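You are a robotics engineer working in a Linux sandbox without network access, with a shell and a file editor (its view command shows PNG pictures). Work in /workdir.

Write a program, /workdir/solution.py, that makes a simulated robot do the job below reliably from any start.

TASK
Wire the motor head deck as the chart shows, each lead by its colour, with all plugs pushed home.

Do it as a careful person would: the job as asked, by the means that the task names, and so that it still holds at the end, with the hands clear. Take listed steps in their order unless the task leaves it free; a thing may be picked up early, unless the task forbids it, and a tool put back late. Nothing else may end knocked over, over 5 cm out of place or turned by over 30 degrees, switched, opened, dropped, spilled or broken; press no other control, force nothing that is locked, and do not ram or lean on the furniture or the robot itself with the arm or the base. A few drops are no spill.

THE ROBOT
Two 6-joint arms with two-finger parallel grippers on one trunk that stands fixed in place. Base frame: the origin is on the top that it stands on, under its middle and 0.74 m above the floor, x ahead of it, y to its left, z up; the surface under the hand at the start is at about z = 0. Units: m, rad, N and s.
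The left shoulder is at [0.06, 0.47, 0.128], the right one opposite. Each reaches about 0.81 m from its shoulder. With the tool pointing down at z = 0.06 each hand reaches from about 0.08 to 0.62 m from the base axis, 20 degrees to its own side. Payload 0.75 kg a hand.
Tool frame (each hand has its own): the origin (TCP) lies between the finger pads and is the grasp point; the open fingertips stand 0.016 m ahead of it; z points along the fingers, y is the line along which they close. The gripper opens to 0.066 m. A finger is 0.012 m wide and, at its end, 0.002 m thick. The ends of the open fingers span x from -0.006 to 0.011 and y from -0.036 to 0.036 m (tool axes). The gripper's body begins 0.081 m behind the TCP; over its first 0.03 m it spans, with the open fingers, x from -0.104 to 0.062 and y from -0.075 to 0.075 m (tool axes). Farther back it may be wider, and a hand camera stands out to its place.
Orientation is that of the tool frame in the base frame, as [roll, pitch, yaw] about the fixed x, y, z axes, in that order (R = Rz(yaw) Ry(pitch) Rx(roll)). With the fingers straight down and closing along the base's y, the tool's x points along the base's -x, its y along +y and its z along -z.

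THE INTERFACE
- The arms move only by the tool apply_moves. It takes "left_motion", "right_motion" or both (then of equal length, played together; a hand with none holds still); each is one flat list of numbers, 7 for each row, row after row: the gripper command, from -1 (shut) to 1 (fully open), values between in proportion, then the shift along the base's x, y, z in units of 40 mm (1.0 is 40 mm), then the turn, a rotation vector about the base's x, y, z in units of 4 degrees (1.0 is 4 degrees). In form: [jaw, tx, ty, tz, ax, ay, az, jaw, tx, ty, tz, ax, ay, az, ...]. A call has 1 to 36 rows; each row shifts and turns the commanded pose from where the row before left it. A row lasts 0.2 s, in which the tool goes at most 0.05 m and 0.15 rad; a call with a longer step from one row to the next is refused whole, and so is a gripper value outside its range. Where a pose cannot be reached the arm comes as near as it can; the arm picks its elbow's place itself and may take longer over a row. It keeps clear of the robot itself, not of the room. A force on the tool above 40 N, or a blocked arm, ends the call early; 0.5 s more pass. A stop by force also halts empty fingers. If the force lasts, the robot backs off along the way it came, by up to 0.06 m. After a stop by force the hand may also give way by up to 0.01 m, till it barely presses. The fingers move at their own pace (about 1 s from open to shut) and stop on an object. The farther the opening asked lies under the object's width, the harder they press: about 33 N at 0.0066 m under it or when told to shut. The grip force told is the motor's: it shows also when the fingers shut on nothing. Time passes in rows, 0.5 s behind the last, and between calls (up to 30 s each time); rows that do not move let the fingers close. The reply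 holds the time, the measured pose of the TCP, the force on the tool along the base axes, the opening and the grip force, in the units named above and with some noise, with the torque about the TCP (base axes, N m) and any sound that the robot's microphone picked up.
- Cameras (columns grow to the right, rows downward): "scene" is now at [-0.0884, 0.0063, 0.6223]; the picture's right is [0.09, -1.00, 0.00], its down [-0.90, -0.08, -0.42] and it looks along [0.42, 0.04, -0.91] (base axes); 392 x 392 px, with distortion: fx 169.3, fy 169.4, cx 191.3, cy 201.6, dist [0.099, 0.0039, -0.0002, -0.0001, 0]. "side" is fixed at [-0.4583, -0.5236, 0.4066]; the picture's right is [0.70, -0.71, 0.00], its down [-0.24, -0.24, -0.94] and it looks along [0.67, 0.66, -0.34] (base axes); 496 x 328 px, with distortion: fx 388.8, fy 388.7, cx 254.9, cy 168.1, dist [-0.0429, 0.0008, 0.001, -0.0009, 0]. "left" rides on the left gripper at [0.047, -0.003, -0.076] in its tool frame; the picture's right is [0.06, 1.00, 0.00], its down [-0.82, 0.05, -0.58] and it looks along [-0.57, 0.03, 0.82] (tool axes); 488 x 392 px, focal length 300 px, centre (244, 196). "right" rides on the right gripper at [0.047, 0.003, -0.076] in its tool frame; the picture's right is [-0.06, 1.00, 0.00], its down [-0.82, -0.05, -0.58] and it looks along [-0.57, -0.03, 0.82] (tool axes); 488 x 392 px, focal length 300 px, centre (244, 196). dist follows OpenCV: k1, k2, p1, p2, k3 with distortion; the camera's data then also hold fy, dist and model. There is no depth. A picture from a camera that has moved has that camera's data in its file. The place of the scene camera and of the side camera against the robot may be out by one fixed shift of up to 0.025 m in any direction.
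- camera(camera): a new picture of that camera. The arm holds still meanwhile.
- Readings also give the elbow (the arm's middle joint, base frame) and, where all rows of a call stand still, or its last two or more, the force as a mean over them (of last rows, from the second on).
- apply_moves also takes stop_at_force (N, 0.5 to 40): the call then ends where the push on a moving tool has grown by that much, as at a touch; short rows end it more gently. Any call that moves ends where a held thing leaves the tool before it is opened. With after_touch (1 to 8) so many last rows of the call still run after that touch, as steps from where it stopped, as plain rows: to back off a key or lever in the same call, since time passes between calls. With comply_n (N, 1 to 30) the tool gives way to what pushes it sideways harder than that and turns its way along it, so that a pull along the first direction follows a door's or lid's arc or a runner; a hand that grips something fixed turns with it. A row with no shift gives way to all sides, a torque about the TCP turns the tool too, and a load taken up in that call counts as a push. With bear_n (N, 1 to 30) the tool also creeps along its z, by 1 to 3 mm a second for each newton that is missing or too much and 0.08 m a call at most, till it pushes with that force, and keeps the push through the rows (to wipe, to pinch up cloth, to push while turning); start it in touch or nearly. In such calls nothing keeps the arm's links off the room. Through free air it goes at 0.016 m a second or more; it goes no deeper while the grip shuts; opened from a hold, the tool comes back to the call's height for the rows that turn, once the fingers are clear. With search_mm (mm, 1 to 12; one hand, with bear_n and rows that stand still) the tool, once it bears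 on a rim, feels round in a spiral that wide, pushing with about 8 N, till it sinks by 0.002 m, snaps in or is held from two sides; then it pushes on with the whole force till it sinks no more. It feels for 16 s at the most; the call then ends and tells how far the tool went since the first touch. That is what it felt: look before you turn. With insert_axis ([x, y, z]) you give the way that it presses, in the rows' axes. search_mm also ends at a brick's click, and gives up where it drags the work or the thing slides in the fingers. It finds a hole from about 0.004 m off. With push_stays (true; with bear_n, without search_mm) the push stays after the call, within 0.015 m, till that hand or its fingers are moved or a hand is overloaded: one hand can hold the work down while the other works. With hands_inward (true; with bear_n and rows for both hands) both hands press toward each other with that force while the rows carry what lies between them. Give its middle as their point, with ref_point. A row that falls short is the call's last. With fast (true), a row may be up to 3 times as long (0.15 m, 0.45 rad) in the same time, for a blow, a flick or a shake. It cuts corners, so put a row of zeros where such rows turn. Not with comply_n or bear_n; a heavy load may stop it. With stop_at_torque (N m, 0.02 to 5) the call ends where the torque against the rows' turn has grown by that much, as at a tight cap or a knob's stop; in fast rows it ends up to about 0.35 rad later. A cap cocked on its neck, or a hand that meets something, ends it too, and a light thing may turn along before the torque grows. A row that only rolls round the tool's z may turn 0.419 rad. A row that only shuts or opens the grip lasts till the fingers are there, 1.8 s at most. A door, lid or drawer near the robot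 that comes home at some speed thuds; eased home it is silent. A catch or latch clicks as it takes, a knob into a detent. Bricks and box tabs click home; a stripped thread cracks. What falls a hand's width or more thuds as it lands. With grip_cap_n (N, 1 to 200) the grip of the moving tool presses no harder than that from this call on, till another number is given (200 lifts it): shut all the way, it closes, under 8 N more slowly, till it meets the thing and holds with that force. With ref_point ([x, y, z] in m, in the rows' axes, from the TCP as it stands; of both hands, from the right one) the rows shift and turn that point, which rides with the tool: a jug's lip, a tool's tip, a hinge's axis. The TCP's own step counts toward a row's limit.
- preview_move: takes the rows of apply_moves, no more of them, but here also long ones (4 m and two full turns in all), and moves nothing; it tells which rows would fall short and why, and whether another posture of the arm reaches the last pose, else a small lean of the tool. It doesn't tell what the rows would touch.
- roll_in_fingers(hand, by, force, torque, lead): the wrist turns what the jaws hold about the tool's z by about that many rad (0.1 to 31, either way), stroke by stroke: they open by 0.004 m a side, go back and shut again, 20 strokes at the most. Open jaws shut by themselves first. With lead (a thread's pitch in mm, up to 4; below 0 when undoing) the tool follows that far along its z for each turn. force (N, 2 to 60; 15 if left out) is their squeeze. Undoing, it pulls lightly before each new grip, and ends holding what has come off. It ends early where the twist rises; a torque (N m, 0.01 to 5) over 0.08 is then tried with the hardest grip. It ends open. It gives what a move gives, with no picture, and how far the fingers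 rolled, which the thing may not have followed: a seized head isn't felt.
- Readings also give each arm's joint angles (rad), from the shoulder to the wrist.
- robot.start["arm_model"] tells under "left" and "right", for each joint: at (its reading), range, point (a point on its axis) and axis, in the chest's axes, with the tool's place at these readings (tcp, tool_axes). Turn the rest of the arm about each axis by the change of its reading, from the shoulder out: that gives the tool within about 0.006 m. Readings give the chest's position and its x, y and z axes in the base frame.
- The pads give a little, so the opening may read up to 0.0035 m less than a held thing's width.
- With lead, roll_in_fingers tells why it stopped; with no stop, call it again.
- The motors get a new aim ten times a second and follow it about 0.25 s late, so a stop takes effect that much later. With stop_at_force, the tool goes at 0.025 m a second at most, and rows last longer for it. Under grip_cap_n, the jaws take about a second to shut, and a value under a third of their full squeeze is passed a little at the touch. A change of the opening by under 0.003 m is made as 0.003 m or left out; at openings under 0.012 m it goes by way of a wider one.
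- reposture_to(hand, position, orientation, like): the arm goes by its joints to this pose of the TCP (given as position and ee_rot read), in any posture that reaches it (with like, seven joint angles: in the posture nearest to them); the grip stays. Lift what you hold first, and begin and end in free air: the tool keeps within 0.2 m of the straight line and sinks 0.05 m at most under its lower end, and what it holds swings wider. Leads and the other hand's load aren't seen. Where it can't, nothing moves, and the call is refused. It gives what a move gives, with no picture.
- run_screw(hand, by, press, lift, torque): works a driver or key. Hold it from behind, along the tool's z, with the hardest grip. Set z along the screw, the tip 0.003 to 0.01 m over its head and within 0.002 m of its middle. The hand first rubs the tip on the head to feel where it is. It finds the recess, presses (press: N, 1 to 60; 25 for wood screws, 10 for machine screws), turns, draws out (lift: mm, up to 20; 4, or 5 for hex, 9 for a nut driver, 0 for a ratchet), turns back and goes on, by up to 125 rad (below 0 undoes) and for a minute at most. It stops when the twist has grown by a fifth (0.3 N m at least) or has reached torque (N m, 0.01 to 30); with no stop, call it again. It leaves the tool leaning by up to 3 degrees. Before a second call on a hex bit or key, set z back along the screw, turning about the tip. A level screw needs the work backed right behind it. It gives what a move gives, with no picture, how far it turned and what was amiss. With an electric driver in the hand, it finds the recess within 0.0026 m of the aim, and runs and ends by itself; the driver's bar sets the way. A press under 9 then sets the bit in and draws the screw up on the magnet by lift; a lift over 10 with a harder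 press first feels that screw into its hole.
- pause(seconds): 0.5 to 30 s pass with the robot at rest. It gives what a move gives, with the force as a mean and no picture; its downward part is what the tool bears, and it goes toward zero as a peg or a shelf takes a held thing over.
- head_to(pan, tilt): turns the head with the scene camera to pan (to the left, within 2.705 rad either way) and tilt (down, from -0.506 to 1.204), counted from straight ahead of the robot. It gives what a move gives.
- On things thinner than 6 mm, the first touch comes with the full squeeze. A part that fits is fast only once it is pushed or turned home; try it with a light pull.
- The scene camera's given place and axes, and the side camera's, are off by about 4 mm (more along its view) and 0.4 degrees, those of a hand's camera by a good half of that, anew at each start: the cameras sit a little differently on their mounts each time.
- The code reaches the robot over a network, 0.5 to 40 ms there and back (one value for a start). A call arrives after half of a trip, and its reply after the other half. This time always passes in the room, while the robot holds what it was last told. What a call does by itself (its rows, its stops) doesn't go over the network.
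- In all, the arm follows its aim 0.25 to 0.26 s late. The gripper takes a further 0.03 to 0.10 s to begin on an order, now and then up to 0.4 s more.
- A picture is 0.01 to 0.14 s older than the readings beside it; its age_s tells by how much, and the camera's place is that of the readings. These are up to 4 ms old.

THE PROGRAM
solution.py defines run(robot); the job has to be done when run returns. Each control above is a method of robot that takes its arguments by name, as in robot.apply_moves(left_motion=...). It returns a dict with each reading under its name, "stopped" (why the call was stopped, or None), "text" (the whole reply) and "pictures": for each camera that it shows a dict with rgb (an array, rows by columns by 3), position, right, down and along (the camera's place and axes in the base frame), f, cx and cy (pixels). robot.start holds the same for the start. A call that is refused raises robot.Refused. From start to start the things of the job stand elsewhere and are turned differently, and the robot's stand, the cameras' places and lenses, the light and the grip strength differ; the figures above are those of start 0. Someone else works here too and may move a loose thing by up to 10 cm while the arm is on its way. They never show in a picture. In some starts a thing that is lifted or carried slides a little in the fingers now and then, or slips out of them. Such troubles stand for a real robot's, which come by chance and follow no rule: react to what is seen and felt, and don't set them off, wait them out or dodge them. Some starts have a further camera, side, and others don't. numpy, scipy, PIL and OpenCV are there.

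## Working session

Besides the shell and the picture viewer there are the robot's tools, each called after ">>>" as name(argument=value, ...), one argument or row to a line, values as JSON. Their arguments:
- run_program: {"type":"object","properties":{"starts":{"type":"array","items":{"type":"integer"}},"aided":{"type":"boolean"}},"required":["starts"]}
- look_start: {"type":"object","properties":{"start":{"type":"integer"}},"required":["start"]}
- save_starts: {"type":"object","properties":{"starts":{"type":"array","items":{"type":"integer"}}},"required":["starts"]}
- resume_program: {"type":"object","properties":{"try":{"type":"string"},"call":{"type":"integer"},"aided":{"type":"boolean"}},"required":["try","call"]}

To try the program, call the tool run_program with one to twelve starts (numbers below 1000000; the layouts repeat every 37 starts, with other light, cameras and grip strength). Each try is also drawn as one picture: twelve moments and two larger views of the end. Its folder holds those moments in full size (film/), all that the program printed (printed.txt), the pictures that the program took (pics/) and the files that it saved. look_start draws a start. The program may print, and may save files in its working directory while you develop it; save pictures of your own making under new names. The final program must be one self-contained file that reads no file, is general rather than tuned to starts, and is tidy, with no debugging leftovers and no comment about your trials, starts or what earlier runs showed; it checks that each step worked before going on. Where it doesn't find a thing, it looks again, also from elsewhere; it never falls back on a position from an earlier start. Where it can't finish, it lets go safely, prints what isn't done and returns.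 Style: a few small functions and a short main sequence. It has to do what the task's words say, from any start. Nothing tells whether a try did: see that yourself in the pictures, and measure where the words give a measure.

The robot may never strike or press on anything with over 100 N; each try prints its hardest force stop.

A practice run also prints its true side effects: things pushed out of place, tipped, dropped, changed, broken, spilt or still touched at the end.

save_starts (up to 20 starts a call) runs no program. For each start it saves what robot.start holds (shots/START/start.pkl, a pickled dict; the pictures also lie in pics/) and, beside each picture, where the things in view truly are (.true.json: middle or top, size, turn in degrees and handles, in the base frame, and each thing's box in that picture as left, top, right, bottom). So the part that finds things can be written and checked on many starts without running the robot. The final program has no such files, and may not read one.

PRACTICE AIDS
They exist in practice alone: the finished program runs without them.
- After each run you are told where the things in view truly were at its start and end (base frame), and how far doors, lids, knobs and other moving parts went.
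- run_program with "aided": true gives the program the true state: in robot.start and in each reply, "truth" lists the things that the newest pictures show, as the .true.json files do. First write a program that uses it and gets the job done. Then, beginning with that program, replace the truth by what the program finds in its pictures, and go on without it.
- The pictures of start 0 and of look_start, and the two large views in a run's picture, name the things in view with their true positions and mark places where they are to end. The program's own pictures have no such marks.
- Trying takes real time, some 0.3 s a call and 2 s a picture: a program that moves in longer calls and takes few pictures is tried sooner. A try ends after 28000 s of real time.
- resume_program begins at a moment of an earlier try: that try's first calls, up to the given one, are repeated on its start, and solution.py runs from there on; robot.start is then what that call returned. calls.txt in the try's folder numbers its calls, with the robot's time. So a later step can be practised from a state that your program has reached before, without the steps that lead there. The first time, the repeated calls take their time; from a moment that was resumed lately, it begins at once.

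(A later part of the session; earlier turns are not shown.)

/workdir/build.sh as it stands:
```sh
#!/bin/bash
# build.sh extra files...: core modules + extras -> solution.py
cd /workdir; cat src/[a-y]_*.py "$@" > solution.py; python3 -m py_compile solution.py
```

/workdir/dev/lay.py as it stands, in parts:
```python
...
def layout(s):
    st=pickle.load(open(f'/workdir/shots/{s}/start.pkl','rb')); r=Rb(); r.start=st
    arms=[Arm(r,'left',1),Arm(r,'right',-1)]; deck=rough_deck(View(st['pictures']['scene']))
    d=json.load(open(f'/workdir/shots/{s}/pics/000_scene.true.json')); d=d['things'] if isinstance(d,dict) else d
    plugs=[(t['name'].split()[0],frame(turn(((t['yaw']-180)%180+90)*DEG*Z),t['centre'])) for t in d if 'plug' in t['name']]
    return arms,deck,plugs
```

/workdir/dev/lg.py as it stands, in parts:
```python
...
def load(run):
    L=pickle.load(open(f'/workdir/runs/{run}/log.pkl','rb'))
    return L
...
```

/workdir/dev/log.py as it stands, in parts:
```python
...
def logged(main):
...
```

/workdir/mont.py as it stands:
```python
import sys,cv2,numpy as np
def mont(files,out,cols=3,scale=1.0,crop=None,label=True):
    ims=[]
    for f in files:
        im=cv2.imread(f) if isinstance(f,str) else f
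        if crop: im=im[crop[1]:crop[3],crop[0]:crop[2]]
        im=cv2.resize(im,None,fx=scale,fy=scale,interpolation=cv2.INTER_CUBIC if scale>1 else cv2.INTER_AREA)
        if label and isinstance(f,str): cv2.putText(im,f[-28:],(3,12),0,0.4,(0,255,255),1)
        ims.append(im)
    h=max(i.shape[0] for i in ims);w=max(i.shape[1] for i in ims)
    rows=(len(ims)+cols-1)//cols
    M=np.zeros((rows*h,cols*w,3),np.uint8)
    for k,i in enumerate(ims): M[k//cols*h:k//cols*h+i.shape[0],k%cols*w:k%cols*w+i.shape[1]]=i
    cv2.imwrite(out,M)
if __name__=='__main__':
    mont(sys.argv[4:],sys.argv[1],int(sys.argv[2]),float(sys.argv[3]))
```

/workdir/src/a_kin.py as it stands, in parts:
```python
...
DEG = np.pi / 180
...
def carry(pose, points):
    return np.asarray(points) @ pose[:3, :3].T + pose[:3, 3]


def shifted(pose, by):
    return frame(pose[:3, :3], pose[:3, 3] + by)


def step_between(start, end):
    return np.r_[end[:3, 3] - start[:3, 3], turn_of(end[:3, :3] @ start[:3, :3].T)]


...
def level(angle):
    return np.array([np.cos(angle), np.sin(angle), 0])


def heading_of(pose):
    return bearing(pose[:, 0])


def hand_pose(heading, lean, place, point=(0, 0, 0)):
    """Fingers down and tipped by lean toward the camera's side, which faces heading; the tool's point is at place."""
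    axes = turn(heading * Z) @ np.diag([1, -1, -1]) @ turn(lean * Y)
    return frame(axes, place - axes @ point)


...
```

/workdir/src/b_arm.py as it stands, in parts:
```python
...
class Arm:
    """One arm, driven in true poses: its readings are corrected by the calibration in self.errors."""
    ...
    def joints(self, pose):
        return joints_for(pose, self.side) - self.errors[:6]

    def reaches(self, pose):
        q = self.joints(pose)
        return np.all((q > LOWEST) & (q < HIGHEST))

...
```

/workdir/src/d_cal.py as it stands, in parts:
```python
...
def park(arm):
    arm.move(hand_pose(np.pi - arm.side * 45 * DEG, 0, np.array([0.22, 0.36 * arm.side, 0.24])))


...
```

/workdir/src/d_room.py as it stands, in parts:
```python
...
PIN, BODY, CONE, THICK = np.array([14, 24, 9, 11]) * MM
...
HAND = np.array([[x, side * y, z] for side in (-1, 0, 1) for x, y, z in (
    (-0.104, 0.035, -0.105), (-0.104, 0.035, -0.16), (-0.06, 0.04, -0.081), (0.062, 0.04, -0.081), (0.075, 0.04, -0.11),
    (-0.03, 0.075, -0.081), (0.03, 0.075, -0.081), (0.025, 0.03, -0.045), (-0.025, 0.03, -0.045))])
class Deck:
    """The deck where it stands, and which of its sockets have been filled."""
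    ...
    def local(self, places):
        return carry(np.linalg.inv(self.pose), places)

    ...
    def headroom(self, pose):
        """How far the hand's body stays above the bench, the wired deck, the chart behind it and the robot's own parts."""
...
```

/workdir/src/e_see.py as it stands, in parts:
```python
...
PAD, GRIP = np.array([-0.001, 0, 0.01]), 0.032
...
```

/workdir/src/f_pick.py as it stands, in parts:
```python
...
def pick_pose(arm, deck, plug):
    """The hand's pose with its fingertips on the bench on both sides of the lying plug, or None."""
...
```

```bash
cd /workdir && cat src/e_see.py src/f_pick.py src/g_plug.py
```

```text
# ---------------------------------------------------------------- seeing the leads

PAD, GRIP = np.array([-0.001, 0, 0.01]), 0.032
# Red over green, blue over green, and green, as logarithms relative to the bench top; then the spread of each.
TINTS = {"brown": [0.38, -0.11, -0.95, 0.16, 0.16, 0.5], "black": [-0.02, 0.1, -1.55, 0.14, 0.16, 0.5],
         "blue": [-0.45, 0.8, -0.85, 0.3, 0.28, 0.7], "green": [-0.8, -0.55, -0.5, 0.3, 0.35, 0.7],
         "red": [1.1, 0.08, -1.25, 0.3, 0.25, 0.7], "white": [-0.06, 0.22, 0.12, 0.12, 0.11, 0.35]}
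BARE = [0, 0, -0.1, 0.09, 0.09, 0.45]
SHUT_FINGERS = [np.array([(0, 200), (215, 105), (273, 105), (488, 200), (488, 392), (0, 392)])]


def tints(rgb):
    r, g, b = cv2.split(np.log(cv2.GaussianBlur(rgb.astype("f4"), (0, 0), 0.6) + 12))
    return np.dstack([r - g, b - g, g])


class BenchView:
    """A hand's picture of the bench: where the bench shows, and all colours relative to the bench's."""

    def __init__(self, view, deck, fingers=OPEN_FINGERS):
        self.view, seen = view, tints(view.rgb)
        pixels = np.indices(seen.shape[1::-1]).T.reshape(-1, 2)
        hidden_by_deck = np.any([deck.covers(view.on_level(pixels, height), MM) for height in (0, DISC_TOP)], axis=0)
        self.shown = free_part(view, fingers) * ~hidden_by_deck.reshape(seen.shape[:2])
        bench = seen[self.shown > 0] if self.shown.any() else seen[0]
        self.relative = seen - np.median(bench[bench[:, 2] >= np.median(bench[:, 2])], axis=0)
        self.bare = self.like(BARE)

    def like(self, tint):
        return np.exp(-0.5 * (((self.relative - tint[:3]) / tint[3:]) ** 2).sum(-1)).astype("f4")

    def clutter(self, pose, along, across):
        """How much of this patch of the bench is covered; what the picture does not show counts a little."""
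        at = self.view.project(carry(pose, flat_grid(along, across, MM)))
        return np.where(sample(self.shown, at) > 0.5, sample(self.bare, at) < 0.2, 0.1).mean()


def flat_grid(along, across, cell):
    x, y = np.meshgrid(np.arange(-along, along + cell / 2, cell), np.arange(-across, across + cell / 2, cell))
    return np.dstack([x, y, 0 * x])


def match_plugs(view, like, centre, reach, headings, cell):
    """Scores and poses of the lying plug's outline wherever it fits near the centre, the best first."""
    x, y, _ = np.moveaxis(flat_grid(0.03, 0.012, cell), 2, 0)
    half = np.interp(x, [-BODY / 2 - CONE, -BODY / 2, 1e-5 - BODY / 2, BODY / 2, BODY / 2 + 1e-5], [2 * MM, 3.9 * MM, THICK / 2, THICK / 2, -MM])
    shape, found = np.clip((half - abs(y)) / cell + 0.5, 0, 1).astype("f4"), []
    grid, middles = flat_grid(reach + 0.03, reach + 0.012, cell), flat_grid(reach, reach, cell)
    grain = (np.indices(grid.shape[:2]).sum(0) % 2 * 0.16).astype("f4")
    for heading in headings:
        pose = frame(turn(heading * Z), centre)
        scores = cv2.matchTemplate(sample(like, view.project(carry(pose, grid))) + grain, shape, cv2.TM_CCOEFF_NORMED)
        peaks = (scores > 0.5) & (scores == cv2.dilate(scores, np.ones((9, 9))))
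        found += [(score, pose @ frame(origin=middle)) for score, middle in zip(scores[peaks], middles[peaks])]
    return sorted(found, key=lambda item: -item[0])


def lying_plugs(bench, deck, colour, centre, reach):
    """The plugs of this colour that lie on the bench near the centre: the score and pose of each, with x toward the pin."""
    view, like, plugs = bench.view, bench.like(TINTS[colour]) * bench.shown, []
    for score, pose in match_plugs(view, like, centre, reach, np.arange(24) * 15 * DEG, 1.5 * MM):
        x, y, _ = deck.local(pose[:3, 3])
        whole = sample(bench.shown, view.project(carry(pose, flat_grid(0.016, 0.008, 0.008)))).all() and (x < 0.15 or abs(y) > 0.33)
        if whole and len(plugs) < 4 and all(np.any(abs(carry(np.linalg.inv(other), pose[:3, 3])) > [0.025, 0.009, 1]) for _, other in plugs):
            headings = heading_of(pose) + np.arange(-10, 11, 2) * DEG
            plugs += match_plugs(view, like, pose[:3, 3], 3 * MM, np.r_[headings, headings + np.pi], 0.5 * MM)[:1]
    return sorted((plug for plug in plugs if plug[0] > 0.68), key=lambda plug: -plug[0])


def held_outline():
    """Weighted points on a held plug's silhouette, measured from its tip: its right, left, upper and lower edges in the picture."""
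    def line(start, end, count, weight):
        return np.c_[np.linspace(start, end, count) * MM, np.full(count, weight / count)]

    right, left = (np.r_[line((-16, 5.3 * s, 4.3), (-22, 5.3 * s, 4.3), 5, 1), line((-7, 1.65 * s, 0), (-3, 1.65 * s, 0), 3, 0.4),
                         line((-42, 3.2 * s, 0), (-46.3, 2.5 * s, 0), 5, 0.7)] for s in (-1, 1))
    upper = np.r_[line((-14.3, -4, 5.2), (-14.3, -2.6, 5.2), 3, 0.75), line((-14.3, 4, 5.2), (-14.3, 2.6, 5.2), 3, 0.75),
                  line((-0.2, -0.5, 1.2), (-0.2, 0.5, 1.2), 3, 0.8)]
    lower = np.r_[line((-38.3, -4.8, -3.5), (-38.3, 4.8, -3.5), 2, 0.8), line((-46.8, -2.1, -1.3), (-46.8, 2.1, -1.3), 2, 0.6)]
    return right, left, upper, lower


def held_pose(slant, tilt=0.0):
    """Pose in the tool's axes of a well-gripped plug's tip, x along the plug, when it slants from the fingers toward the camera."""
    axes = turn(tilt * X) @ turn((slant - np.pi / 2) * Y) @ np.diag([1, -1, -1])
    return frame(axes, PAD + axes[:, 0] * GRIP)


def slant_of(held):
    return np.arctan2(held[0, 0], held[2, 0])


def silhouette_maps(bench):
    """How clearly an edge runs through each pixel with the bare bench to its right, to its left, above and below it."""
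    smooth, maps = cv2.GaussianBlur(bench.view.rgb.astype("f4"), (0, 0), 0.7), []
    for right, down in ((1, 0), (-1, 0), (0, -1), (0, 1)):
        slope = np.linalg.norm(cv2.Sobel(smooth, -1, abs(right), abs(down), scale=0.125), axis=2)
        peak = cv2.dilate(slope, np.ones((1 + 6 * abs(down), 1 + 6 * abs(right))))
        maps.append(slope / (peak + 5) * np.roll(bench.bare, (-3 * down, -3 * right), (0, 1)))
    return maps


def see_held(benches, camera):
    """How well a plug's silhouette fits between the fingers in these pictures, and its pose there."""
    maps, outline, front = np.mean([silhouette_maps(bench) for bench in benches], axis=0), held_outline(), np.array([-PIN, 0, THICK / 2])
    middle, slants, tilts = carry(held_pose(35 * DEG), front), np.arange(10, 75, 3) * DEG, [0]
    ray = unit(middle - camera[:3, 3])
    for cell, reach in (((0.5, 0.5, 2), (24, 6, 8)), ((0.15, 0.15, 0.6), (3, 4, 4))):
        steps = np.array(list(itertools.product(*(np.arange(-n, n + 1) for n in reach)))) * cell * MM
        places, fits = middle + steps @ [unit(np.cross(Y, ray)), Y, ray], []
        for slant, tilt in itertools.product(slants, tilts):
            usual = held_pose(slant, tilt)
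            axes = usual[:3, :3]
            score = sum(sample(edges, benches[0].view.project(places[:, None] + (part[:, :3] - front) @ axes.T, camera)) @ part[:, 3] for edges, part in zip(maps, outline))
            score -= (((places - carry(usual, front)) / 0.016) ** 2).sum(1)
            fits.append((score.max(), frame(axes, places[score.argmax()] - axes @ front)))
        score, held = max(fits, key=lambda fit: fit[0])
        middle, slants, tilts = carry(held, front), slant_of(held) + np.arange(-3, 4) * DEG, np.arange(-3, 3.1, 1.5) * DEG
    return score, held


# ---------------------------------------------------------------- taking up a plug

def survey(arm, deck, place):
    """Looks down on the bench at that place."""
    arm.opening = OPEN
    travel(arm, looking_pose(arm, place * [1, 1, 0] + [-0.03, 0, 0.28], place * [1, 1, 0] + 0.02 * X, np.pi), 0.17)
    view = arm.look()
    keep(view=view.pose, tool=view.tool, tag="survey")
    return BenchView(view, deck), view.on_level([view.centre], THICK / 2)[0]


def search_places(deck, side):
    return [np.array([x, deck.middle[1] + side * y, 0]) for x, y in ((0.12, 0.2), (0.27, 0.22), (0.38, 0.27), (0.26, 0.38))]


def find_leads(arms, deck):
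    """Where each lead lies."""
    best = {}
    for arm in arms:
        make_way(arms, arm)
        for place in search_places(deck, arm.side):
            bench, middle = survey(arm, deck, place)
            for colour in TINTS:
                for score, plug in lying_plugs(bench, deck, colour, middle, 0.21):
                    best[colour] = max(best.get(colour, (0,)), (score, tuple(plug[:3, 3])))
    return {colour: np.array(place) for colour, (_, place) in best.items()}


def pick_pose(arm, deck, plug):
    """The hand's pose with its fingertips on the bench on both sides of the lying plug, or None."""
    fingertips = np.array([[x, y, 0.016] for x in (-0.006, 0.006) for y in (-0.013, 0.013)])
    for twist, lean in itertools.product((0, 7, -7, 14, -14), (30, 22, 15, 8, 0, -10)):
        pose = hand_pose(heading_of(plug) + twist * DEG, lean * DEG, carry(plug, (PIN + BODY / 2 - GRIP) * X), PAD)
        pose[2, 3] -= carry(pose, fingertips)[:, 2].min()
        free = not deck.covers(carry(pose, np.r_[fingertips, fingertips * [1.5, 1.2, 0]]), 2 * MM).any()
        if free and deck.suits(arm, pose, shifted(pose, 0.07 * Z)):
            return pose


def crowding(bench, plug):
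    return max(bench.clutter(plug @ frame(origin=[-0.006, y, 0]), 0.009, 0.003) for y in (-0.012, 0.012))


def find_plug(arms, deck, colour, last_seen):
    """Looks for a loose plug of this colour that a hand can take, first where that lead was seen last."""
    places = sorted(search_places(deck, 1) + search_places(deck, -1), key=lambda place: np.linalg.norm(place - last_seen))
    for place in [(last_seen + deck.middle + unit(last_seen - deck.middle) * 0.19) / 2, *places[:5]]:
        arm = arms[int(place[1] < deck.middle[1])]
        make_way(arms, arm)
        bench, middle = survey(arm, deck, place)
        found = lying_plugs(bench, deck, colour, middle, 0.21)
        note("survey", colour, [(round(float(s), 2), (deck.local(p[:3, 3])[:2] / MM).round(), round(heading_of(p) / DEG), round(crowding(bench, p), 2), pick_pose(arm, deck, p) is not None) for s, p in found])
        plugs = [plug for score, plug in sorted(found, key=lambda item: crowding(bench, item[1]) - item[0]) if pick_pose(arm, deck, plug) is not None]
        if plugs:
            return arm, plugs[0], bench
    raise Trouble(f"no loose {colour} plug was found within reach")


def close_in(arm, deck, colour, plug):
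    """Looks at the lying plug from close by till the hand hovers right over it; gives the plug's pose and the pose to grip it in."""
    pose = pick_pose(arm, deck, plug)
    for _ in range(3):
        travel(arm, shifted(pose, 0.07 * Z), 0.15 if np.linalg.norm((arm.tool() - pose)[:2, 3]) > 0.05 else 0)
        view = arm.look()
        keep(view=view.pose, tool=view.tool, tag="hover", colour=colour)
        near = lying_plugs(BenchView(view, deck), deck, colour, plug[:3, 3], 0.03)
        if not near:
            raise Trouble(f"the {colour} plug is not where it was")
        before, plug = plug, min(near, key=lambda fit: 10 * np.linalg.norm((fit[1] - plug)[:3, 3]) - fit[0])[1]
        note(colour, "hover", round(near[0][0], 2), (plug - before)[:2, 3] / MM, round(heading_of(plug) / DEG))
        pose = pick_pose(arm, deck, plug)
        if pose is None:
            raise Trouble(f"the {colour} plug lies out of reach")
        if plug[:3, 0] @ before[:3, 0] > 0.95 and np.linalg.norm((plug - before)[:3, 3]) < 0.012:
            break
    return plug, pose


def take(arm, deck, colour, plug):
    """Grips the lying plug and lifts it; gives its pose in the hand."""
    plug, pose = close_in(arm, deck, colour, plug)
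    arm.opening = 0.021
    arm.settle(shifted(pose, 0.02 * Z), PAD, 1.5 * MM)
    arm.press([pose], -2 * Z, PAD, step=0.01)
    note("down", (arm.tool() - pose)[:3, 3] / MM @ plug[:3, :3], "lean", round(np.arcsin(pose[2, 0]) / DEG))
    if arm.tool()[2, 3] > pose[2, 3] + 0.005:
        raise Trouble(f"the fingers met something beside the {colour} plug")
    arm.grip(0, 3)
    held = np.linalg.inv(arm.tool()) @ plug @ frame(origin=(PIN + BODY / 2) * X)
    if not 0.0085 < arm.width < 0.0112:
        arm.grip(0.021)
        raise Trouble(f"the fingers did not get the {colour} plug alone")
    rise(arm, 0.045)
    return frame(held_pose(slant_of(held))[:3, :3], held[:3, 3] * [1, 0, 1])


def check_grip(arm):
    if arm.width < 0.008:
        raise Trouble("the plug slipped out of the fingers")


def swing_poses(deck, held, slant, angle):
    """The hand's poses that keep the pin's tip at the foot of the rim while the plug turns in the fingers to that slant."""
    foot, pad, now = deck.rim(angle, MM) + 0.002 * Z, carry(held, -GRIP * X), slant_of(held)
    return [hand_pose(heading_of(deck.pose) + angle + np.pi, (25 * DEG - b) / 3, foot, pad + GRIP * np.array([np.sin(b), 0, np.cos(b)]))
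            for b in np.linspace(now, slant, int(abs(now - slant) / (7 * DEG)) + 2)]


def rim_places(arm, deck, bench, near):
    """Angles at which the hand can work at the deck's rim, those that are clear and close to that place first."""
    def cost(angle):
        patch = frame(deck.pose[:3, :3] @ turn(angle * Z), deck.rim(angle, 0.022))
        return bench.clutter(patch, 0.018, 0.01) + 3 * np.linalg.norm((deck.rim(angle) - near)[:2])

    angles = np.radians([*range(72, 130, 7), 152, 160, 170]) * arm.side
    return sorted((angle for angle in angles if deck.suits(arm, *swing_poses(deck, held_pose(80 * DEG), 25 * DEG, angle))), key=cost)


def turn_upright(arm, deck, held, slant, angle):
    """With a light grip, sets the pin against the deck's rim and swings the hand over it."""
    swing, inward = swing_poses(deck, held, slant, angle), unit(deck.middle - deck.rim(angle))
    start = shifted(swing[0], 0.002 * Z - 0.007 * inward)
    travel(arm, shifted(start, 0.025 * Z - 0.005 * inward), 0.07)
    arm.settle(start, held[:3, 3], 1.5 * MM, 2)
    arm.play(rest=1, grip_cap_n=8)
    arm.press([swing[0], *swing], 3 * inward, held[:3, 3])
    note("swing", round(angle / DEG), (arm.tool() - swing[-1])[:3, 3] / MM @ turn(heading_of(swing[0]) * Z), arm.force)
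    arm.press([shifted(swing[-1], -0.008 * inward)], 0 * Z, PAD, grip_cap_n=200)


def measure_held(arm, deck, angles):
    """Looks at the held plug against the bench beside the deck; gives its pose in the hand."""
    best, usual = (0, None), held_pose(30 * DEG)[:3, 3]
    for angle in angles[:3]:
        benches = []
        for aside, beyond in ((-3.5, 0.022), (3.5, 0.038)):
            pose = hand_pose(heading_of(deck.pose) + angle + np.pi, 0, deck.rim(angle + aside * DEG, beyond) + 0.03 * Z, usual)
            travel(arm, pose, 0.14 if np.linalg.norm((arm.tool() - pose)[:2, 3]) > 0.07 else 0)
            benches.append(BenchView(arm.look(), deck, SHUT_FINGERS))
            keep(view=benches[-1].view.pose, tool=arm.tool(), mount=arm.mount(), tag="pivoted", colour=arm.colour)
        check_grip(arm)
        best = max(best, see_held(benches, arm.mount()), key=lambda fit: fit[0])
        note("held", round(best[0], 1), "slant", round(slant_of(best[1]) / DEG), "slid", (carry(best[1], -GRIP * X) - PAD) @ best[1][:3, :3] / MM, true_held(arm, best[1]))
        if best[0] > 4:
            break
    if best[0] < 3.2:
        raise Trouble("the plug was not made out in the fingers")
    return best[1]


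# ---------------------------------------------------------------- plugging in

def gap(points, *line):
    """The least distance, seen from above, between the points and a line with corners."""
    along = np.concatenate([np.linspace(a, b, 40) for a, b in zip(line, line[1:])])
    return min((np.linalg.norm((along - point)[:, :2], axis=1).min() for point in points), default=1)


def socket_poses(arm, deck, socket, held):
    """The hand's poses that stand the held plug on the socket, those that face the shoulder first."""
    place = deck.sockets[socket]
    poses = [hand_pose(bearing(arm.shoulder - place) + aside * DEG, -slant_of(held), place, held[:3, 3]) for aside in sorted(range(-90, 91, 10), key=abs)]
    return [pose for pose in poses if deck.suits(arm, shifted(pose, -0.02 * Z), shifted(pose, 0.06 * Z))]


def best_slant(arm, deck, socket):
    for slant in np.arange(28, 54, 4) * DEG:
        if all(socket_poses(arm, deck, socket, held_pose(slant + change)) for change in (-4 * DEG, 2 * DEG)):
            return slant
    raise Trouble(f"{socket} is out of the {arm.name} hand's reach")


def stand_up(arm, deck, socket, held, angles):
    """Turns the plug in the fingers till it can be stood on the socket; gives its pose in the hand."""
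    slant = best_slant(arm, deck, socket)
    for attempt in range(5):
        if slant_of(held) < slant + 9 * DEG and socket_poses(arm, deck, socket, held):
            return held
        if slant_of(held) < slant or attempt == 4:
            raise Trouble("the plug would not turn in the fingers as needed")
        turn_upright(arm, deck, held, slant, angles[attempt // 2 % len(angles)])
        held = measure_held(arm, deck, angles[attempt // 2 % len(angles):])


def plan_route(arm, deck, socket, held, anchor):
    """The hand's pose at the socket and a place to pass on the way, so that the cord trails clear of the empty sockets."""
    place, routes = deck.sockets[socket], []
    empty = [other for name, other in deck.sockets.items() if name not in deck.filled | {socket}]
    for (rank, pose), bend in itertools.product(enumerate(socket_poses(arm, deck, socket, held)), (0, 0.04, -0.04)):
        via, loop = (place + anchor) / 2 + bend * unit(np.cross(Z, place - anchor)), place - 0.03 * level(heading_of(pose))
        if bend == 0 or deck.covers(anchor, -0.01) and deck.suits(arm, shifted(pose, (via - place) * [1, 1, 0] + 0.05 * Z)):
            clear = min(gap(empty, place, loop, via, anchor), 0.025) + min(gap([place], loop, via), 0.022)
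            routes.append((clear - 0.0002 * rank - 0.03 * abs(bend), pose, via))
    return max(routes, key=lambda route: route[0])[1:]


def carry_over(arm, deck, socket, held, anchor):
    """Carries the plug to just above the socket, no higher than need be, so that the lead's other end is not dragged along."""
    (pose, via), tip, place = plan_route(arm, deck, socket, held, anchor), held[:3, 3], deck.sockets[socket]
    start = carry(arm.tool(), tip)
    height = 0.105 if gap([deck.sockets[name] for name in deck.filled], start, via, place) < 0.035 else 0.075
    note("route", round(np.degrees(heading_of(pose) - bearing(arm.shoulder - place) + np.pi) % 360 - 180), deck.local(via)[:2] / MM, height)
    arm.move(shifted(arm.tool(), (height - 0.01 - start[2]) * Z), *(shifted(pose, np.r_[stop[:2], height] - place) for stop in (via, place)), shifted(pose, 0.02 * Z))
    return pose


def depth(arm, deck, socket, held):
    return deck.sockets[socket][2] - carry(arm.tool(), held[:3, 3])[2]


def feel_for_socket(arm, deck, socket, held, pose):
    """Lets the pin feel its way into the socket; tells whether it went in."""
    tip = held[:3, 3]
    arm.settle(shifted(pose, 0.008 * Z), tip)
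    view = arm.look()
    keep(view=view.pose, tool=view.tool, mount=view.mount, tag="over", colour=arm.colour, socket=socket, held=held)
    note("over", socket, (carry(arm.tool(), tip) - deck.sockets[socket]) / MM, true_plug(arm, arm.colour))
    check_grip(arm)
    arm.heard = ""
    arm.play(rest=1, bear_n=12, search_mm=4, insert_axis=[0, 0, -1])
    note("searched", (carry(arm.tool(), tip) - deck.sockets[socket]) / MM, "turned", step_between(pose, arm.tool())[3:] @ pose[:3, :3] / DEG)
    return depth(arm, deck, socket, held) > 0.004 and gap([carry(arm.tool(), tip)], deck.sockets[socket], deck.sockets[socket]) < 0.007


def push_home(arm, deck, socket, held):
    """Pushes straight down, harder and harder, till the plug is heard to snap in; tells whether it did."""
    home, push = shifted(arm.tool(), (depth(arm, deck, socket, held) - PIN) * Z), -12 * Z
    for _ in range(7):
        if "snap" in arm.heard or not arm.press([home], push, held[:3, 3]):
            break
        note("push", push, (carry(arm.tool(), held[:3, 3]) - deck.sockets[socket]) / MM, arm.force)
        if arm.force[2] > 35 or depth(arm, deck, socket, held) > PIN + 0.005:
            break
        push = push + 0.5 * arm.force * [1, 1, 0] - min(7, 37 - arm.force[2]) * Z
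    arm.press([arm.tool()], -2 * Z, held[:3, 3])
    return "snap" in arm.heard


def let_go(arm):
    arm.grip(0.02)
    pose = arm.tool()
    arm.move(shifted(pose, 0.025 * Z - 0.02 * pose[:3, 2]), shifted(pose, 0.06 * Z - 0.04 * pose[:3, 2]))


def plug_in(arm, deck, socket, held, angles, anchor):
    """Brings the held plug into the socket and lets go of it once it is home."""
    for _ in range(3):
        held = stand_up(arm, deck, socket, held, angles)
        pose = carry_over(arm, deck, socket, held, anchor)
        home = feel_for_socket(arm, deck, socket, held, pose) and push_home(arm, deck, socket, held)
        keep_view(arm, "home" if home else "failed", colour=arm.colour, socket=socket, held=held)
        note("HOME" if home else "FAILED", true_plug(arm, arm.colour))
        if home:
            deck.filled.add(socket)
            return let_go(arm)
        arm.press([shifted(pose, 0.03 * Z)], 0 * Z, PAD, step=0.01)
        held = measure_held(arm, deck, angles)
    raise Trouble(f"the plug did not go into {socket}")


def lay_down(arm, deck, angle):
    """Puts what the hand may hold on the bench beside the deck, and lifts the hand."""
    if arm.opening == 0 and arm.width > 0.002:
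        pose = hand_pose(heading_of(deck.pose) + angle, 15 * DEG, deck.rim(angle, 0.06) + 0.04 * Z)
        travel(arm, pose, 0.14 if deck.covers(arm.tool()[:3, 3]) else 0.07)
    arm.grip(0.025)
    rise(arm, 0.15)


def connect(arms, deck, colour, sockets, places):
    """Puts one more plug of this lead into one of its sockets."""
    arm, plug, bench = find_plug(arms, deck, colour, places.get(colour, search_places(deck, 1)[1]))
    arm.colour = colour  # dev
    places[colour] = plug[:3, 3]
    socket = min(set(sockets) - deck.filled, key=lambda name: np.linalg.norm(deck.sockets[name] - deck.rim(100 * DEG * arm.side)))
    first = [deck.sockets[name] for name in deck.filled & set(sockets)]
    angles = rim_places(arm, deck, bench, (first or [deck.sockets[socket]])[0])
    note("=====", colour, socket)
    try:
        plug_in(arm, deck, socket, take(arm, deck, colour, plug), angles, (first or [deck.rim(angles[0], 0.04)])[0])
    except Trouble:
        lay_down(arm, deck, angles[0])
        raise


def next_lead(deck, wiring):
    """Of these leads, the one that will lie farthest from the sockets of the others."""
    def clearance(colour):
        others = [deck.sockets[name] for other in wiring if other != colour for name in wiring[other]]
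        return gap(others, *(deck.sockets[name] for name in wiring[colour]))

    return max(wiring, key=clearance)


def wire(arms, deck, colour, sockets, places):
    for _ in range(5):
        if not deck.filled.issuperset(sockets):
            try:
                connect(arms, deck, colour, sockets, places)
            except Trouble as trouble:
                note("TROUBLE", trouble)
                print(f"{colour} lead: {trouble}")
```

```bash
cd /workdir && cat dev/log.py dev/f5.py dev/off.py dev/data.py dev/lay.py dev/t15.py dev/t5.py dev/lg.py; ls runs; ls runs/018_start2 | head -30
```

```text
# ---- development only
import pickle, traceback, time
np.set_printoptions(precision=2, suppress=True, linewidth=200)
LOG = []
CLOCK = [0]
NOTES = open("notes.txt", "w") if __name__ != "offline" else __import__("sys").stdout
def note(*a):
    print("%6.1f #%d" % (CLOCK[0], sum(1 for l in LOG if 'call' in l)), *a, file=NOTES, flush=True)
def keep(**k):
    LOG.append(k)
class Logged:
    def __init__(s, robot):
        s.robot, s.start, s.Refused, s.truth = robot, robot.start, robot.Refused, robot.start.get("truth")
    def __getattr__(s, name):
        def call(**k):
            r = getattr(s.robot, name)(**k)
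            CLOCK[0] = r.get("t", CLOCK[0])
            if "truth" in r: s.truth = r["truth"]
            q = {a: b for a, b in r.items() if a != "pictures"}
            q["pictures"] = {c: {a: (cv2.imencode(".png", b)[1] if a == "rgb" else b) for a, b in p.items()} for c, p in (r.get("pictures") or {}).items()}
            LOG.append(dict(call=name, args=k, reply=q))
            if name == "apply_moves" and (r["stopped"] or "out of reach" in r["text"] or "heard" in r):
                note("   !", (r["stopped"] or "")[:110], [(a, b) for a, b in r.items() if "reach" in a or a == "heard"])
            return r
        return call
def logged(main):
    def run(robot):
        t = time.time()
        try:
            main(Logged(robot))
        except Exception:
            traceback.print_exc(file=__import__("sys").stdout)
        print("wall %.0f cpu %.0f" % (time.time() - t, time.process_time()))
        pickle.dump(LOG, open("log.pkl", "wb"))
    return run
def keep_view(arm, tag, **k):
    v = arm.look(); keep(view=v.pose, tag=tag, tool=arm.tool(), **k); return v
def true_plug(arm, colour):
    P=[t for t in (arm.robot.truth or []) if t['name']==colour+' bullet plug']
    if not P: return None
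    t=min(P,key=lambda t:np.linalg.norm(t['centre']-arm.tool()[:3,3]))
    return (np.array(t['centre'])/MM).round(), t.get('yaw'), t.get('tilt')
def true_held(arm, held):
    t=true_plug(arm, arm.colour)
    if t is None or t[1] is None: return None
    return "true slant %.0f dz %.1f"%(t[2]-np.arcsin(arm.tool()[2,0])/DEG, carry(arm.tool()@held,-0.0235*X)[2]/MM-t[0][2])
WIRING={'brown':('MAINS L','SWITCH IN'),'black':('SWITCH OUT','BOARD L'),'blue':('MAINS N','BOARD N'),'green':('MAINS E','MOTOR E'),'red':('BOARD A','MOTOR A'),'white':('BOARD B','MOTOR B')}
def main(robot):
    arms=[Arm(robot,'left',1),Arm(robot,'right',-1)]
    for arm in arms: park(arm)
    deck=Deck(calibrate(arms,find_deck(robot)))
    keep(deck=deck.pose,errors=[a.errors for a in arms])
    places=find_leads(arms,deck)
    note({c:(deck.local(p)[:2]/MM).round() for c,p in places.items()})
    todo=dict(WIRING)
    while todo:
        colour=next_lead(deck,todo)
        wire(arms,deck,colour,todo.pop(colour),places)
    for arm in arms[::-1]:
        make_way(arms,arm); arm.opening=OPEN
        travel(arm,looking_pose(arm,deck.middle+[-0.05,0.03*arm.side,0.26],deck.middle+[0.0,0,0.04],np.pi),0.2); keep_view(arm,'final')
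    park(arms[0])
    print('missing',set(SOCKETS)-deck.filled)
run=logged(main)
import glob,sys
sys.path.insert(0,'/workdir'); sys.path.insert(0,'/workdir/dev')
_g=globals(); _n=__name__; __name__='offline'
for f in sorted(glob.glob('/workdir/src/[a-y]_*.py'))+['/workdir/dev/log.py']:
    exec(compile(open(f).read(),f,'exec'),_g)
__name__=_n
from lg import *
from mont import mont as _mont
def show(ims,cols=3,scale=1,out='/workdir/tmp/a.png'):
    _mont([np.ascontiguousarray(i[...,::-1]) if i.ndim==3 else cv2.cvtColor(i,cv2.COLOR_GRAY2BGR) for i in ims],out,cols,scale)
from off import *
def views(pattern,tags):
    for r in sorted(glob.glob('/workdir/runs/'+pattern)):
        name=r.split('/')[-1]; L=load(name); deck=None
        for i,l in enumerate(L):
            if 'deck' in l: deck=l['deck']
            if l.get('tag') in tags:
                v=View(pic(L[i-1])); v.pose=l['view']; v.tool=l.get('tool'); v.deck=deck; v.run=name; v.info=l; v.things=things(L[i-1]); v.hand=L[i-1]['args']['camera']
                yield v
from off import *
import json
class Rb: pass
def layout(s):
    st=pickle.load(open(f'/workdir/shots/{s}/start.pkl','rb')); r=Rb(); r.start=st
    arms=[Arm(r,'left',1),Arm(r,'right',-1)]; deck=rough_deck(View(st['pictures']['scene']))
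    d=json.load(open(f'/workdir/shots/{s}/pics/000_scene.true.json')); d=d['things'] if isinstance(d,dict) else d
    plugs=[(t['name'].split()[0],frame(turn(((t['yaw']-180)%180+90)*DEG*Z),t['centre'])) for t in d if 'plug' in t['name']]
    return arms,deck,plugs
from lay import *
exec(open('f5.py').read().split('def main')[0])
class B: 
    def clutter(s,*a): return 0
for s in range(24):
    arms,pose,plugs=layout(s); deck=Deck(pose); out=[]; todo=dict(WIRING)
    bad=[c for c,p in plugs if pick_pose(arms[int(p[1,3]<pose[1,3])],deck,p) is None]
    while todo:
        col=next_lead(deck,todo); ss=todo.pop(col); arm=arms[col in ('black','red','white')]
        for k in range(2):
            socket = min(set(ss) - deck.filled, key=lambda name: np.linalg.norm(deck.sockets[name] - deck.rim(100 * DEG * arm.side)))
            first = [deck.sockets[name] for name in deck.filled & set(ss)]
            angles = rim_places(arm, deck, B(), (first or [deck.sockets[socket]])[0])
            try:
                b=best_slant(arm,deck,socket); h=held_pose(b+2*DEG)
                p,via=plan_route(arm,deck,socket,h,(first or [deck.rim(angles[0], 0.04)])[0])
                out.append('%s%s %d r%d/%d h%d'%(socket[:2],socket.split()[1][0],b/DEG+.5,abs(angles[0])/DEG+.5,len(angles),(heading_of(p)-heading_of(pose))/DEG%360))
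                if s==2: print(socket,deck.local(via)/MM)
            except Exception as e: out.append('%s FAIL %s'%(socket,e))
            deck.filled.add(socket)
    print('%2d'%s,bad,'|'.join(out))
from data import *
ims=[]
for v in views(sys.argv[1],sys.argv[2].split(',')):
    im=v.rgb.copy()
    if 'socket' in v.info:
        p=v.project(carry(v.deck,SOCKETS[v.info['socket']])); cv2.circle(im,tuple(p.round().astype(int)),9,(255,0,255),1)
    im=im[0:260,114:374].copy(); cv2.putText(im,v.info.get('colour','')+' '+v.info.get('socket',''),(2,254),0,0.55,(255,0,255),2)
    ims.append(im)
print(len(ims)); show(ims[int(sys.argv[3]):int(sys.argv[4])],6,1)
import pickle,cv2,numpy as np
np.set_printoptions(precision=2,suppress=True,linewidth=200)
def load(run):
    L=pickle.load(open(f'/workdir/runs/{run}/log.pkl','rb'))
    return L
def pic(l):
    c,p=next(iter(l['reply']['pictures'].items())); p=dict(p); p['rgb']=cv2.imdecode(p['rgb'],1); return p
def things(l):
    t=l['reply'].get('truth') or []
    return t['things'] if isinstance(t,dict) else t
003_start0
004_start0
005_start0
006_start0
007_start0
008_start0
009_start0
010_start0
011_start0
012_start0
013_start0
014_start0
015_start0
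015_start12
015_start16
015_start4
016_start1
016_start122
016_start2
016_start3
016_start43
016_start44
016_start45
016_start5
016_start83
016_start84
017_start1
017_start2
017_start44
017_start84
018_start2
018_start44
calls.txt
film
film.png
log.pkl
notes.txt
pics
printed.txt
solution.py
```

View /workdir/start0/pics/000_scene.png

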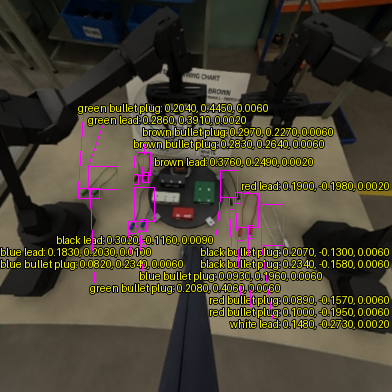

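```bash
cd /workdir/dev && cat > t16.py <<'EOF'
from lay import *
for s in range(24):
    arms,pose,plugs=layout(s); deck=Deck(pose)
    for c,p in plugs:
        arm=arms[int(p[1,3]<pose[1,3])]
        if pick_pose(arm,deck,p) is None:
            print(s,c,p[:3,3],round(heading_of(p)/DEG),'base dist',np.hypot(p[0,3]-0.06,abs(p[1,3])-0.47).round(3), 'deck',deck.local(p[:3,3]))
            for lean in (30,15,0,-10):
                ps=hand_pose(heading_of(p), lean * DEG, carry(p, (PIN + BODY / 2 - GRIP) * X), PAD)
                print('   ',lean,arm.reaches(ps),arm.reaches(shifted(ps,0.07*Z)),deck.headroom(ps).round(3),deck.headroom(shifted(ps,0.07*Z)).round(3),arm.joints(ps), np.hypot(carry(ps,HAND)[:,0]-0.06,abs(carry(ps,HAND)[:,1])-0.47).min().round(3))
EOF
python3 t16.py
```

```text
2 red [ 0.16 -0.31  0.01] 141 base dist 0.192 deck [-0.17 -0.32  0.01]
    30 True True -0.13 -0.06 [ 0.46 -0.08  2.6   0.59  0.95  0.71] 0.116
    15 True True -0.114 -0.044 [ 0.7  -0.21  2.63  0.36  0.81  1.12] 0.118
    0 True True -0.103 -0.033 [ 0.99 -0.24  2.63  0.    0.76  1.67] 0.116
    -10 True True -0.099 -0.029 [ 1.17 -0.21  2.61 -0.23  0.8   2.02] 0.116
4 red [-0.   -0.29  0.01] 153 base dist 0.192 deck [-0.19 -0.24  0.01]
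    30 True True -0.146 -0.076 [ 1.3  -0.32  2.84  0.86  0.7   1.09] 0.085
    15 True True -0.121 -0.051 [ 1.63 -0.35  2.75  0.38  0.64  1.8 ] 0.099
    0 True True -0.103 -0.033 [ 1.88 -0.25  2.64  0.    0.76  2.35] 0.103
    -10 True True -0.094 -0.024 [ 2.   -0.15  2.55 -0.14  0.88  2.57] 0.111
9 blue [0.09 0.33 0.01] 153 base dist 0.147 deck [-0.17  0.32  0.01]
    30 True True -0.1 -0.03 [ 0.97 -0.02  2.52  0.27  1.12  0.32] 0.117
    15 True True -0.134 -0.064 [ 1.1  -0.22  2.64  0.19  0.94  0.5 ] 0.093
    0 True True -0.139 -0.069 [ 1.32 -0.4   2.76  0.    0.79  0.85] 0.076
    -10 True True -0.144 -0.074 [ 1.53 -0.48  2.82 -0.23  0.73  1.23] 0.066
14 green [0.19 0.46 0.01] -152 base dist 0.128 deck [-0.11  0.42  0.01]
    30 True True -0.133 -0.063 [-0.18 -0.03  2.54  0.17  1.14  0.2 ] 0.109
    15 True True -0.134 -0.064 [-0.09 -0.25  2.67  0.12  0.97  0.31] 0.077
    0 True True -0.139 -0.069 [ 0.07 -0.48  2.81  0.    0.81  0.55] 0.048
    -10 True True -0.144 -0.074 [ 0.25 -0.61  2.89 -0.17  0.74  0.86] 0.035
15 green [0.15 0.38 0.01] -173 base dist 0.129 deck [-0.04  0.39  0.01]
    30 True True -0.133 -0.063 [ 0.37 -0.07  2.58  0.27  1.11  0.31] 0.098
    15 True True -0.134 -0.064 [ 0.51 -0.29  2.7   0.19  0.95  0.5 ] 0.075
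    0 True True -0.139 -0.069 [ 0.76 -0.48  2.81  0.    0.82  0.88] 0.06
    -10 True True -0.144 -0.074 [ 1.01 -0.57  2.87 -0.23  0.78  1.29] 0.047
15 red [ 0.06 -0.3   0.01] -164 base dist 0.165 deck [-0.11 -0.29  0.01]
    30 True True -0.1 -0.03 [ 1.07 -0.05  2.56  0.42  1.06  0.5 ] 0.11
    15 True True -0.098 -0.028 [ 1.26 -0.22  2.64  0.28  0.89  0.79] 0.095
    0 True True -0.103 -0.033 [ 1.54 -0.34  2.71  0.    0.77  1.26] 0.086
    -10 True True -0.144 -0.074 [ 1.76 -0.35  2.73 -0.25  0.76  1.66] 0.084
20 blue [0.13 0.36 0.01] 166 base dist 0.133 deck [-0.17  0.31  0.01]
    30 True True -0.133 -0.063 [ 0.67 -0.04  2.55  0.23  1.13  0.27] 0.106
    15 True True -0.134 -0.064 [ 0.78 -0.26  2.67  0.16  0.96  0.43] 0.079
    0 True True -0.139 -0.069 [ 0.99 -0.46  2.8   0.    0.81  0.75] 0.058
    -10 True True -0.144 -0.074 [ 1.21 -0.56  2.87 -0.21  0.75  1.12] 0.053
21 green [0.07 0.34 0.01] 165 base dist 0.13 deck [-0.17  0.34  0.01]
    30 True True -0.133 -0.063 [ 0.92 -0.12  2.64  0.35  1.07  0.41] 0.085
    15 True True -0.147 -0.077 [ 1.11 -0.33  2.73  0.25  0.93  0.68] 0.065
    0 True True -0.139 -0.069 [ 1.43 -0.48  2.81  0.    0.82  1.17] 0.051
    -10 True True -0.144 -0.074 [ 1.71 -0.52  2.84 -0.24  0.81  1.61] 0.046
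```

```bash
cd /workdir && grep -h '   !' runs/*/notes.txt | cut -c12- | sed 's/^[0-9]* *//' | sort | uniq -c | sort -rn | head -30; cat > dev/t17.py <<'EOF'
from off import *
import os
for r in sorted(glob.glob('/workdir/runs/01[5-8]*')):
    if not os.path.exists(r+'/log.pkl'): continue
    for i,l in enumerate(load(r.split('/')[-1])):
        if 'call' in l and ('itself' in l['reply']['text'] or 'reach' in l['reply']['text']): print(r,i,l['reply']['text'][:900]); print()
EOF
cd dev; python3 t17.py | cut -c1-900 | head -60
```

```text
      7 ! stopped in row 1 (left hand): it sank and bears again, or is held from two sides; the commanded pose is now th []
      5 !  [('heard', 'snap')]
      4 ! stopped in row 1 (right hand): it sank and bears again, or is held from two sides; the commanded pose is now t []
      2 ! stopped in row 1 (right hand): it sank and bears again, or is held from two sides; the commanded pose is now t [('heard', 'snap')]
      1 ! stopped in row 3 (left hand): the force on the tool passed its limit at 40 N (the readings are from after the  []
      1 ! stopped in row 2 (right hand): the force on the tool passed its limit at 43 N (the readings are from after the []
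      1 ! stopped in row 2 (right hand): the force on the tool passed its limit at 40 N (the readings are from after the []
      1 ! stopped in row 2 (left hand): the force on the tool passed its limit at 49 N (the readings are from after the  []
      1 ! stopped in row 2 (left hand): the force on the tool passed its limit at 42 N (the readings are from after the  []
      1 ! stopped in row 1 (right hand): the held thing left the tool; the commanded pose is now the measured one []
      1 ! stopped in row 1 (right hand): the force on the tool passed its limit at 46 N (the readings are from after the []
      1 ! stopped in row 1 (right hand): the force on the tool passed its limit at 44 N (the readings are from after the []
      1 ! stopped in row 1 (left hand): it sank and bears again, or is held from two sides; the commanded pose is now th [('heard', 'snap')]
      1 !  [('right hand out of reach, approached as far as the arm can', "row 3 (row 3: the arm would meet the robot's body; short by 0.007 m and 0.017 rad)")]
/workdir/runs/015_start0 33 t: 46.8
left_position: [0.2217, 0.3688, 0.2472]
left_ee_rot: [3.117, -0.014, 2.306]
left_ft_force: [1.2, -0.6, 0.7]
left_torque: [-0.01, -0.01, 0.03]
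left_gripper_width: 0.0659
left_grip_force: 0.1
left_joint angles: [0.588, -0.55, 0.0, 2.012, -0.028, 1.686, -0.253]
left_elbow: [-0.0279, 0.529, 0.4151]
right_position: [0.1856, 0.0846, 0.1846]
right_ee_rot: [3.112, -0.136, 2.346]
right_ft_force: [-0.3, -0.9, 0.4]
right_torque: [0.03, -0.05, 0.02]
right_gripper_width: 0.0659
right_grip_force: 0.1
right_joint angles: [1.312, 0.897, 0.0, 0.284, 0.106, 1.862, 2.145]
right_elbow: [0.129, -0.2071, 0.2679]
right hand out of reach, approached as far as the arm can: row 7 (row 7: the arm is stretched; short by 0.004 m and 0.035 rad)
right joints allow a turn about the tool's z of: [0.873, -5.061]
chest position: [0.0001, -0.0003, 0.1279]
chest axes: [[1.0, 0.0, 0.0], [0.0, 1.0, 0.0], [0.0, 0.0, 1.

/workdir/runs/018_start2 435 t: 479.1
left_position: [0.2409, 0.3741, 0.1949]
left_ee_rot: [-3.028, -0.415, 3.028]
left_ft_force: [0.3, 0.2, -0.7]
left_torque: [0.0, 0.01, -0.01]
left_gripper_width: 0.0661
left_grip_force: 0.1
left_joint angles: [0.304, -0.258, 0.0, 2.019, 0.192, 1.766, 0.215]
left_elbow: [0.0421, 0.4759, 0.4332]
right_position: [0.1706, -0.3183, 0.0215]
right_ee_rot: [3.136, -0.501, 2.469]
right_ft_force: [-0.2, 0.4, 0.6]
right_torque: [-0.05, 0.0, -0.02]
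right_gripper_width: 0.0236
right_grip_force: 0.0
right_joint angles: [0.457, -0.124, 0.0, 2.602, 0.56, 0.967, 0.737]
right_elbow: [0.08, -0.4598, 0.433]
right hand out of reach, approached as far as the arm can: row 3 (row 3: the arm would meet the robot's body; short by 0.007 m and 0.017 rad)
right joints allow a turn about the tool's z of: [0.0, 0.0]
chest position: [0.0002, 0.0, 0.128]
chest axes: [[1.0, 0.0, 0.0], [0.0, 1.0, 0.0], [0.0, 0.0, 
```

View /workdir/start0/pics/000_side.png

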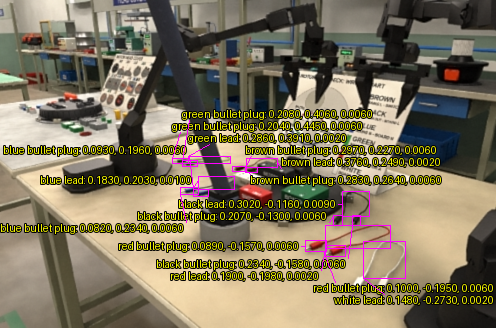

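```bash
cd /workdir && cat > dev/e9.py <<'EOF'
def main(robot):
    arms=[Arm(robot,'left',1),Arm(robot,'right',-1)]
    for arm in arms: park(arm)
    rng=np.random.default_rng(0); out=[]
    for k in range(500):
        arm=arms[k%2]
        r=rng.uniform(0.11,0.24); a=rng.uniform(-130,10)*DEG*arm.side
        place=arm.shoulder*[1,1,0]+level(a)*r+0.005*Z
        heading=np.pi+rng.uniform(-70,70)*DEG; lean=rng.choice([30,22,15,8,0])
        pose=hand_pose(heading,lean*DEG,place,PAD)
        if not arm.reaches(pose): continue
        cs=[arm.command,shifted(pose,0.2*Z),shifted(pose,0.07*Z),pose]
        rows=[np.r_[-0.3,step_between(a_,b_)/np.repeat([0.04,4*DEG],3)] for a_,b_ in zip(cs,cs[1:])]
        rep=robot.preview_move(**{arm.name+'_motion':np.ravel(rows).tolist()})
        if len(out)<6: print({a:b for a,b in rep.items() if a!='pictures'})
        out.append((arm.side,pose,rep['text']))
    pickle.dump(out,open('probe.pkl','wb'))
run=logged(main)
EOF
./build.sh dev/log.py dev/e9.py
```

```text
(no output)
```

>>> run_program(
  starts=[0],
)

```text
start 0: the program ran to its end; ended at 18 s after 491 calls; force stops 0; side effects: none; picture: runs/019_start0/film.png
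truly, at the start (base frame, m): brown lead middle [0.376, 0.249, 0.002]; brown bullet plug middle [0.283, 0.264, 0.006], turned -101.0 degrees; brown bullet plug middle [0.297, 0.227, 0.006], turned -101.0 degrees; black lead middle [0.302, -0.116, 0.009]; black bullet plug middle [0.207, -0.13, 0.006], turned -76.0 degrees; black bullet plug middle [0.234, -0.158, 0.006], turned -76.0 degrees; blue lead middle [0.183, 0.203, 0.01]; blue bullet plug middle [0.082, 0.234, 0.006], turned -105.0 degrees; blue bullet plug middle [0.093, 0.196, 0.006], turned -105.0 degrees; green lead middle [0.286, 0.391, 0.002]; green bullet plug middle [0.204, 0.445, 0.006], turned -114.0 degrees; green bullet plug middle [0.208, 0.406, 0.006], turned -114.0 degrees; red lead middle [0.19, -0.198, 0.002]; red bullet plug middle [0.089, -0.157, 0.006], turned -103.0 degrees; red bullet plug middle [0.1, -0.195, 0.006], turned -103.0 degrees; white lead middle [0.148, -0.273, 0.002]
truly, at the end (base frame, m): brown lead middle [0.376, 0.249, 0.002]; brown bullet plug middle [0.283, 0.264, 0.006], turned -101.0 degrees; brown bullet plug middle [0.297, 0.227, 0.006], turned -101.0 degrees; black lead middle [0.302, -0.116, 0.009]; black bullet plug middle [0.207, -0.13, 0.006], turned -76.0 degrees; black bullet plug middle [0.234, -0.158, 0.006], turned -76.0 degrees; blue lead middle [0.183, 0.203, 0.01]; blue bullet plug middle [0.082, 0.234, 0.006], turned -105.0 degrees; blue bullet plug middle [0.093, 0.196, 0.006], turned -105.0 degrees; green lead middle [0.286, 0.391, 0.002]; green bullet plug middle [0.204, 0.445, 0.006], turned -114.0 degrees; green bullet plug middle [0.208, 0.406, 0.006], turned -114.0 degrees; red lead middle [0.19, -0.198, 0.002]; red bullet plug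 middle [0.089, -0.157, 0.006], turned -103.0 degrees; red bullet plug middle [0.1, -0.195, 0.006], turned -103.0 degrees; white lead middle [0.148, -0.273, 0.002]
{'stopped': None, 'text': 'every row is in reach', 'every row is in reach': ''}
{'stopped': None, 'text': 'every row is in reach', 'every row is in reach': ''}
{'stopped': None, 'text': 'every row is in reach', 'every row is in reach': ''}
{'stopped': None, 'text': "right hand would fall short: row 2, 3 (row 2: the arm would meet the robot's body; short by 0.009 m and 0.0 rad; no clear posture reaches the last pose from here)", 'right hand would fall short': "row 2, 3 (row 2: the arm would meet the robot's body; short by 0.009 m and 0.0 rad; no clear posture reaches the last pose from here)"}
{'stopped': None, 'text': "left hand would fall short: row 3 (row 3: the arm would meet the robot's body; short by 0.033 m and 0.0 rad; no clear posture reaches the last pose from here; it does with the tool turned by [0.209, -0.157, 0.0] rad about the base axes)", 'left hand would fall short': "row 3 (row 3: the arm would meet the robot's body; short by 0.033 m and 0.0 rad; no clear posture reaches the last pose from here; it does with the tool turned by [0.209, -0.157, 0.0] rad about the base axes)"}
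{'stopped': None, 'text': "right hand would fall short: row 3 (row 3: the arm would meet the robot's body; short by 0.055 m and 0.0 rad; no clear posture reaches the last pose from here; it does with the tool turned by [-0.489, 0.175, 0.087] rad about the base axes)", 'right hand would fall short': "row 3 (row 3: the arm would meet the robot's body; short by 0.055 m and 0.0 rad; no clear posture reaches the last pose from here; it does with the tool turned by [-0.489, 0.175, 0.087] rad about the base axes)"}
wall 49 cpu 1
```

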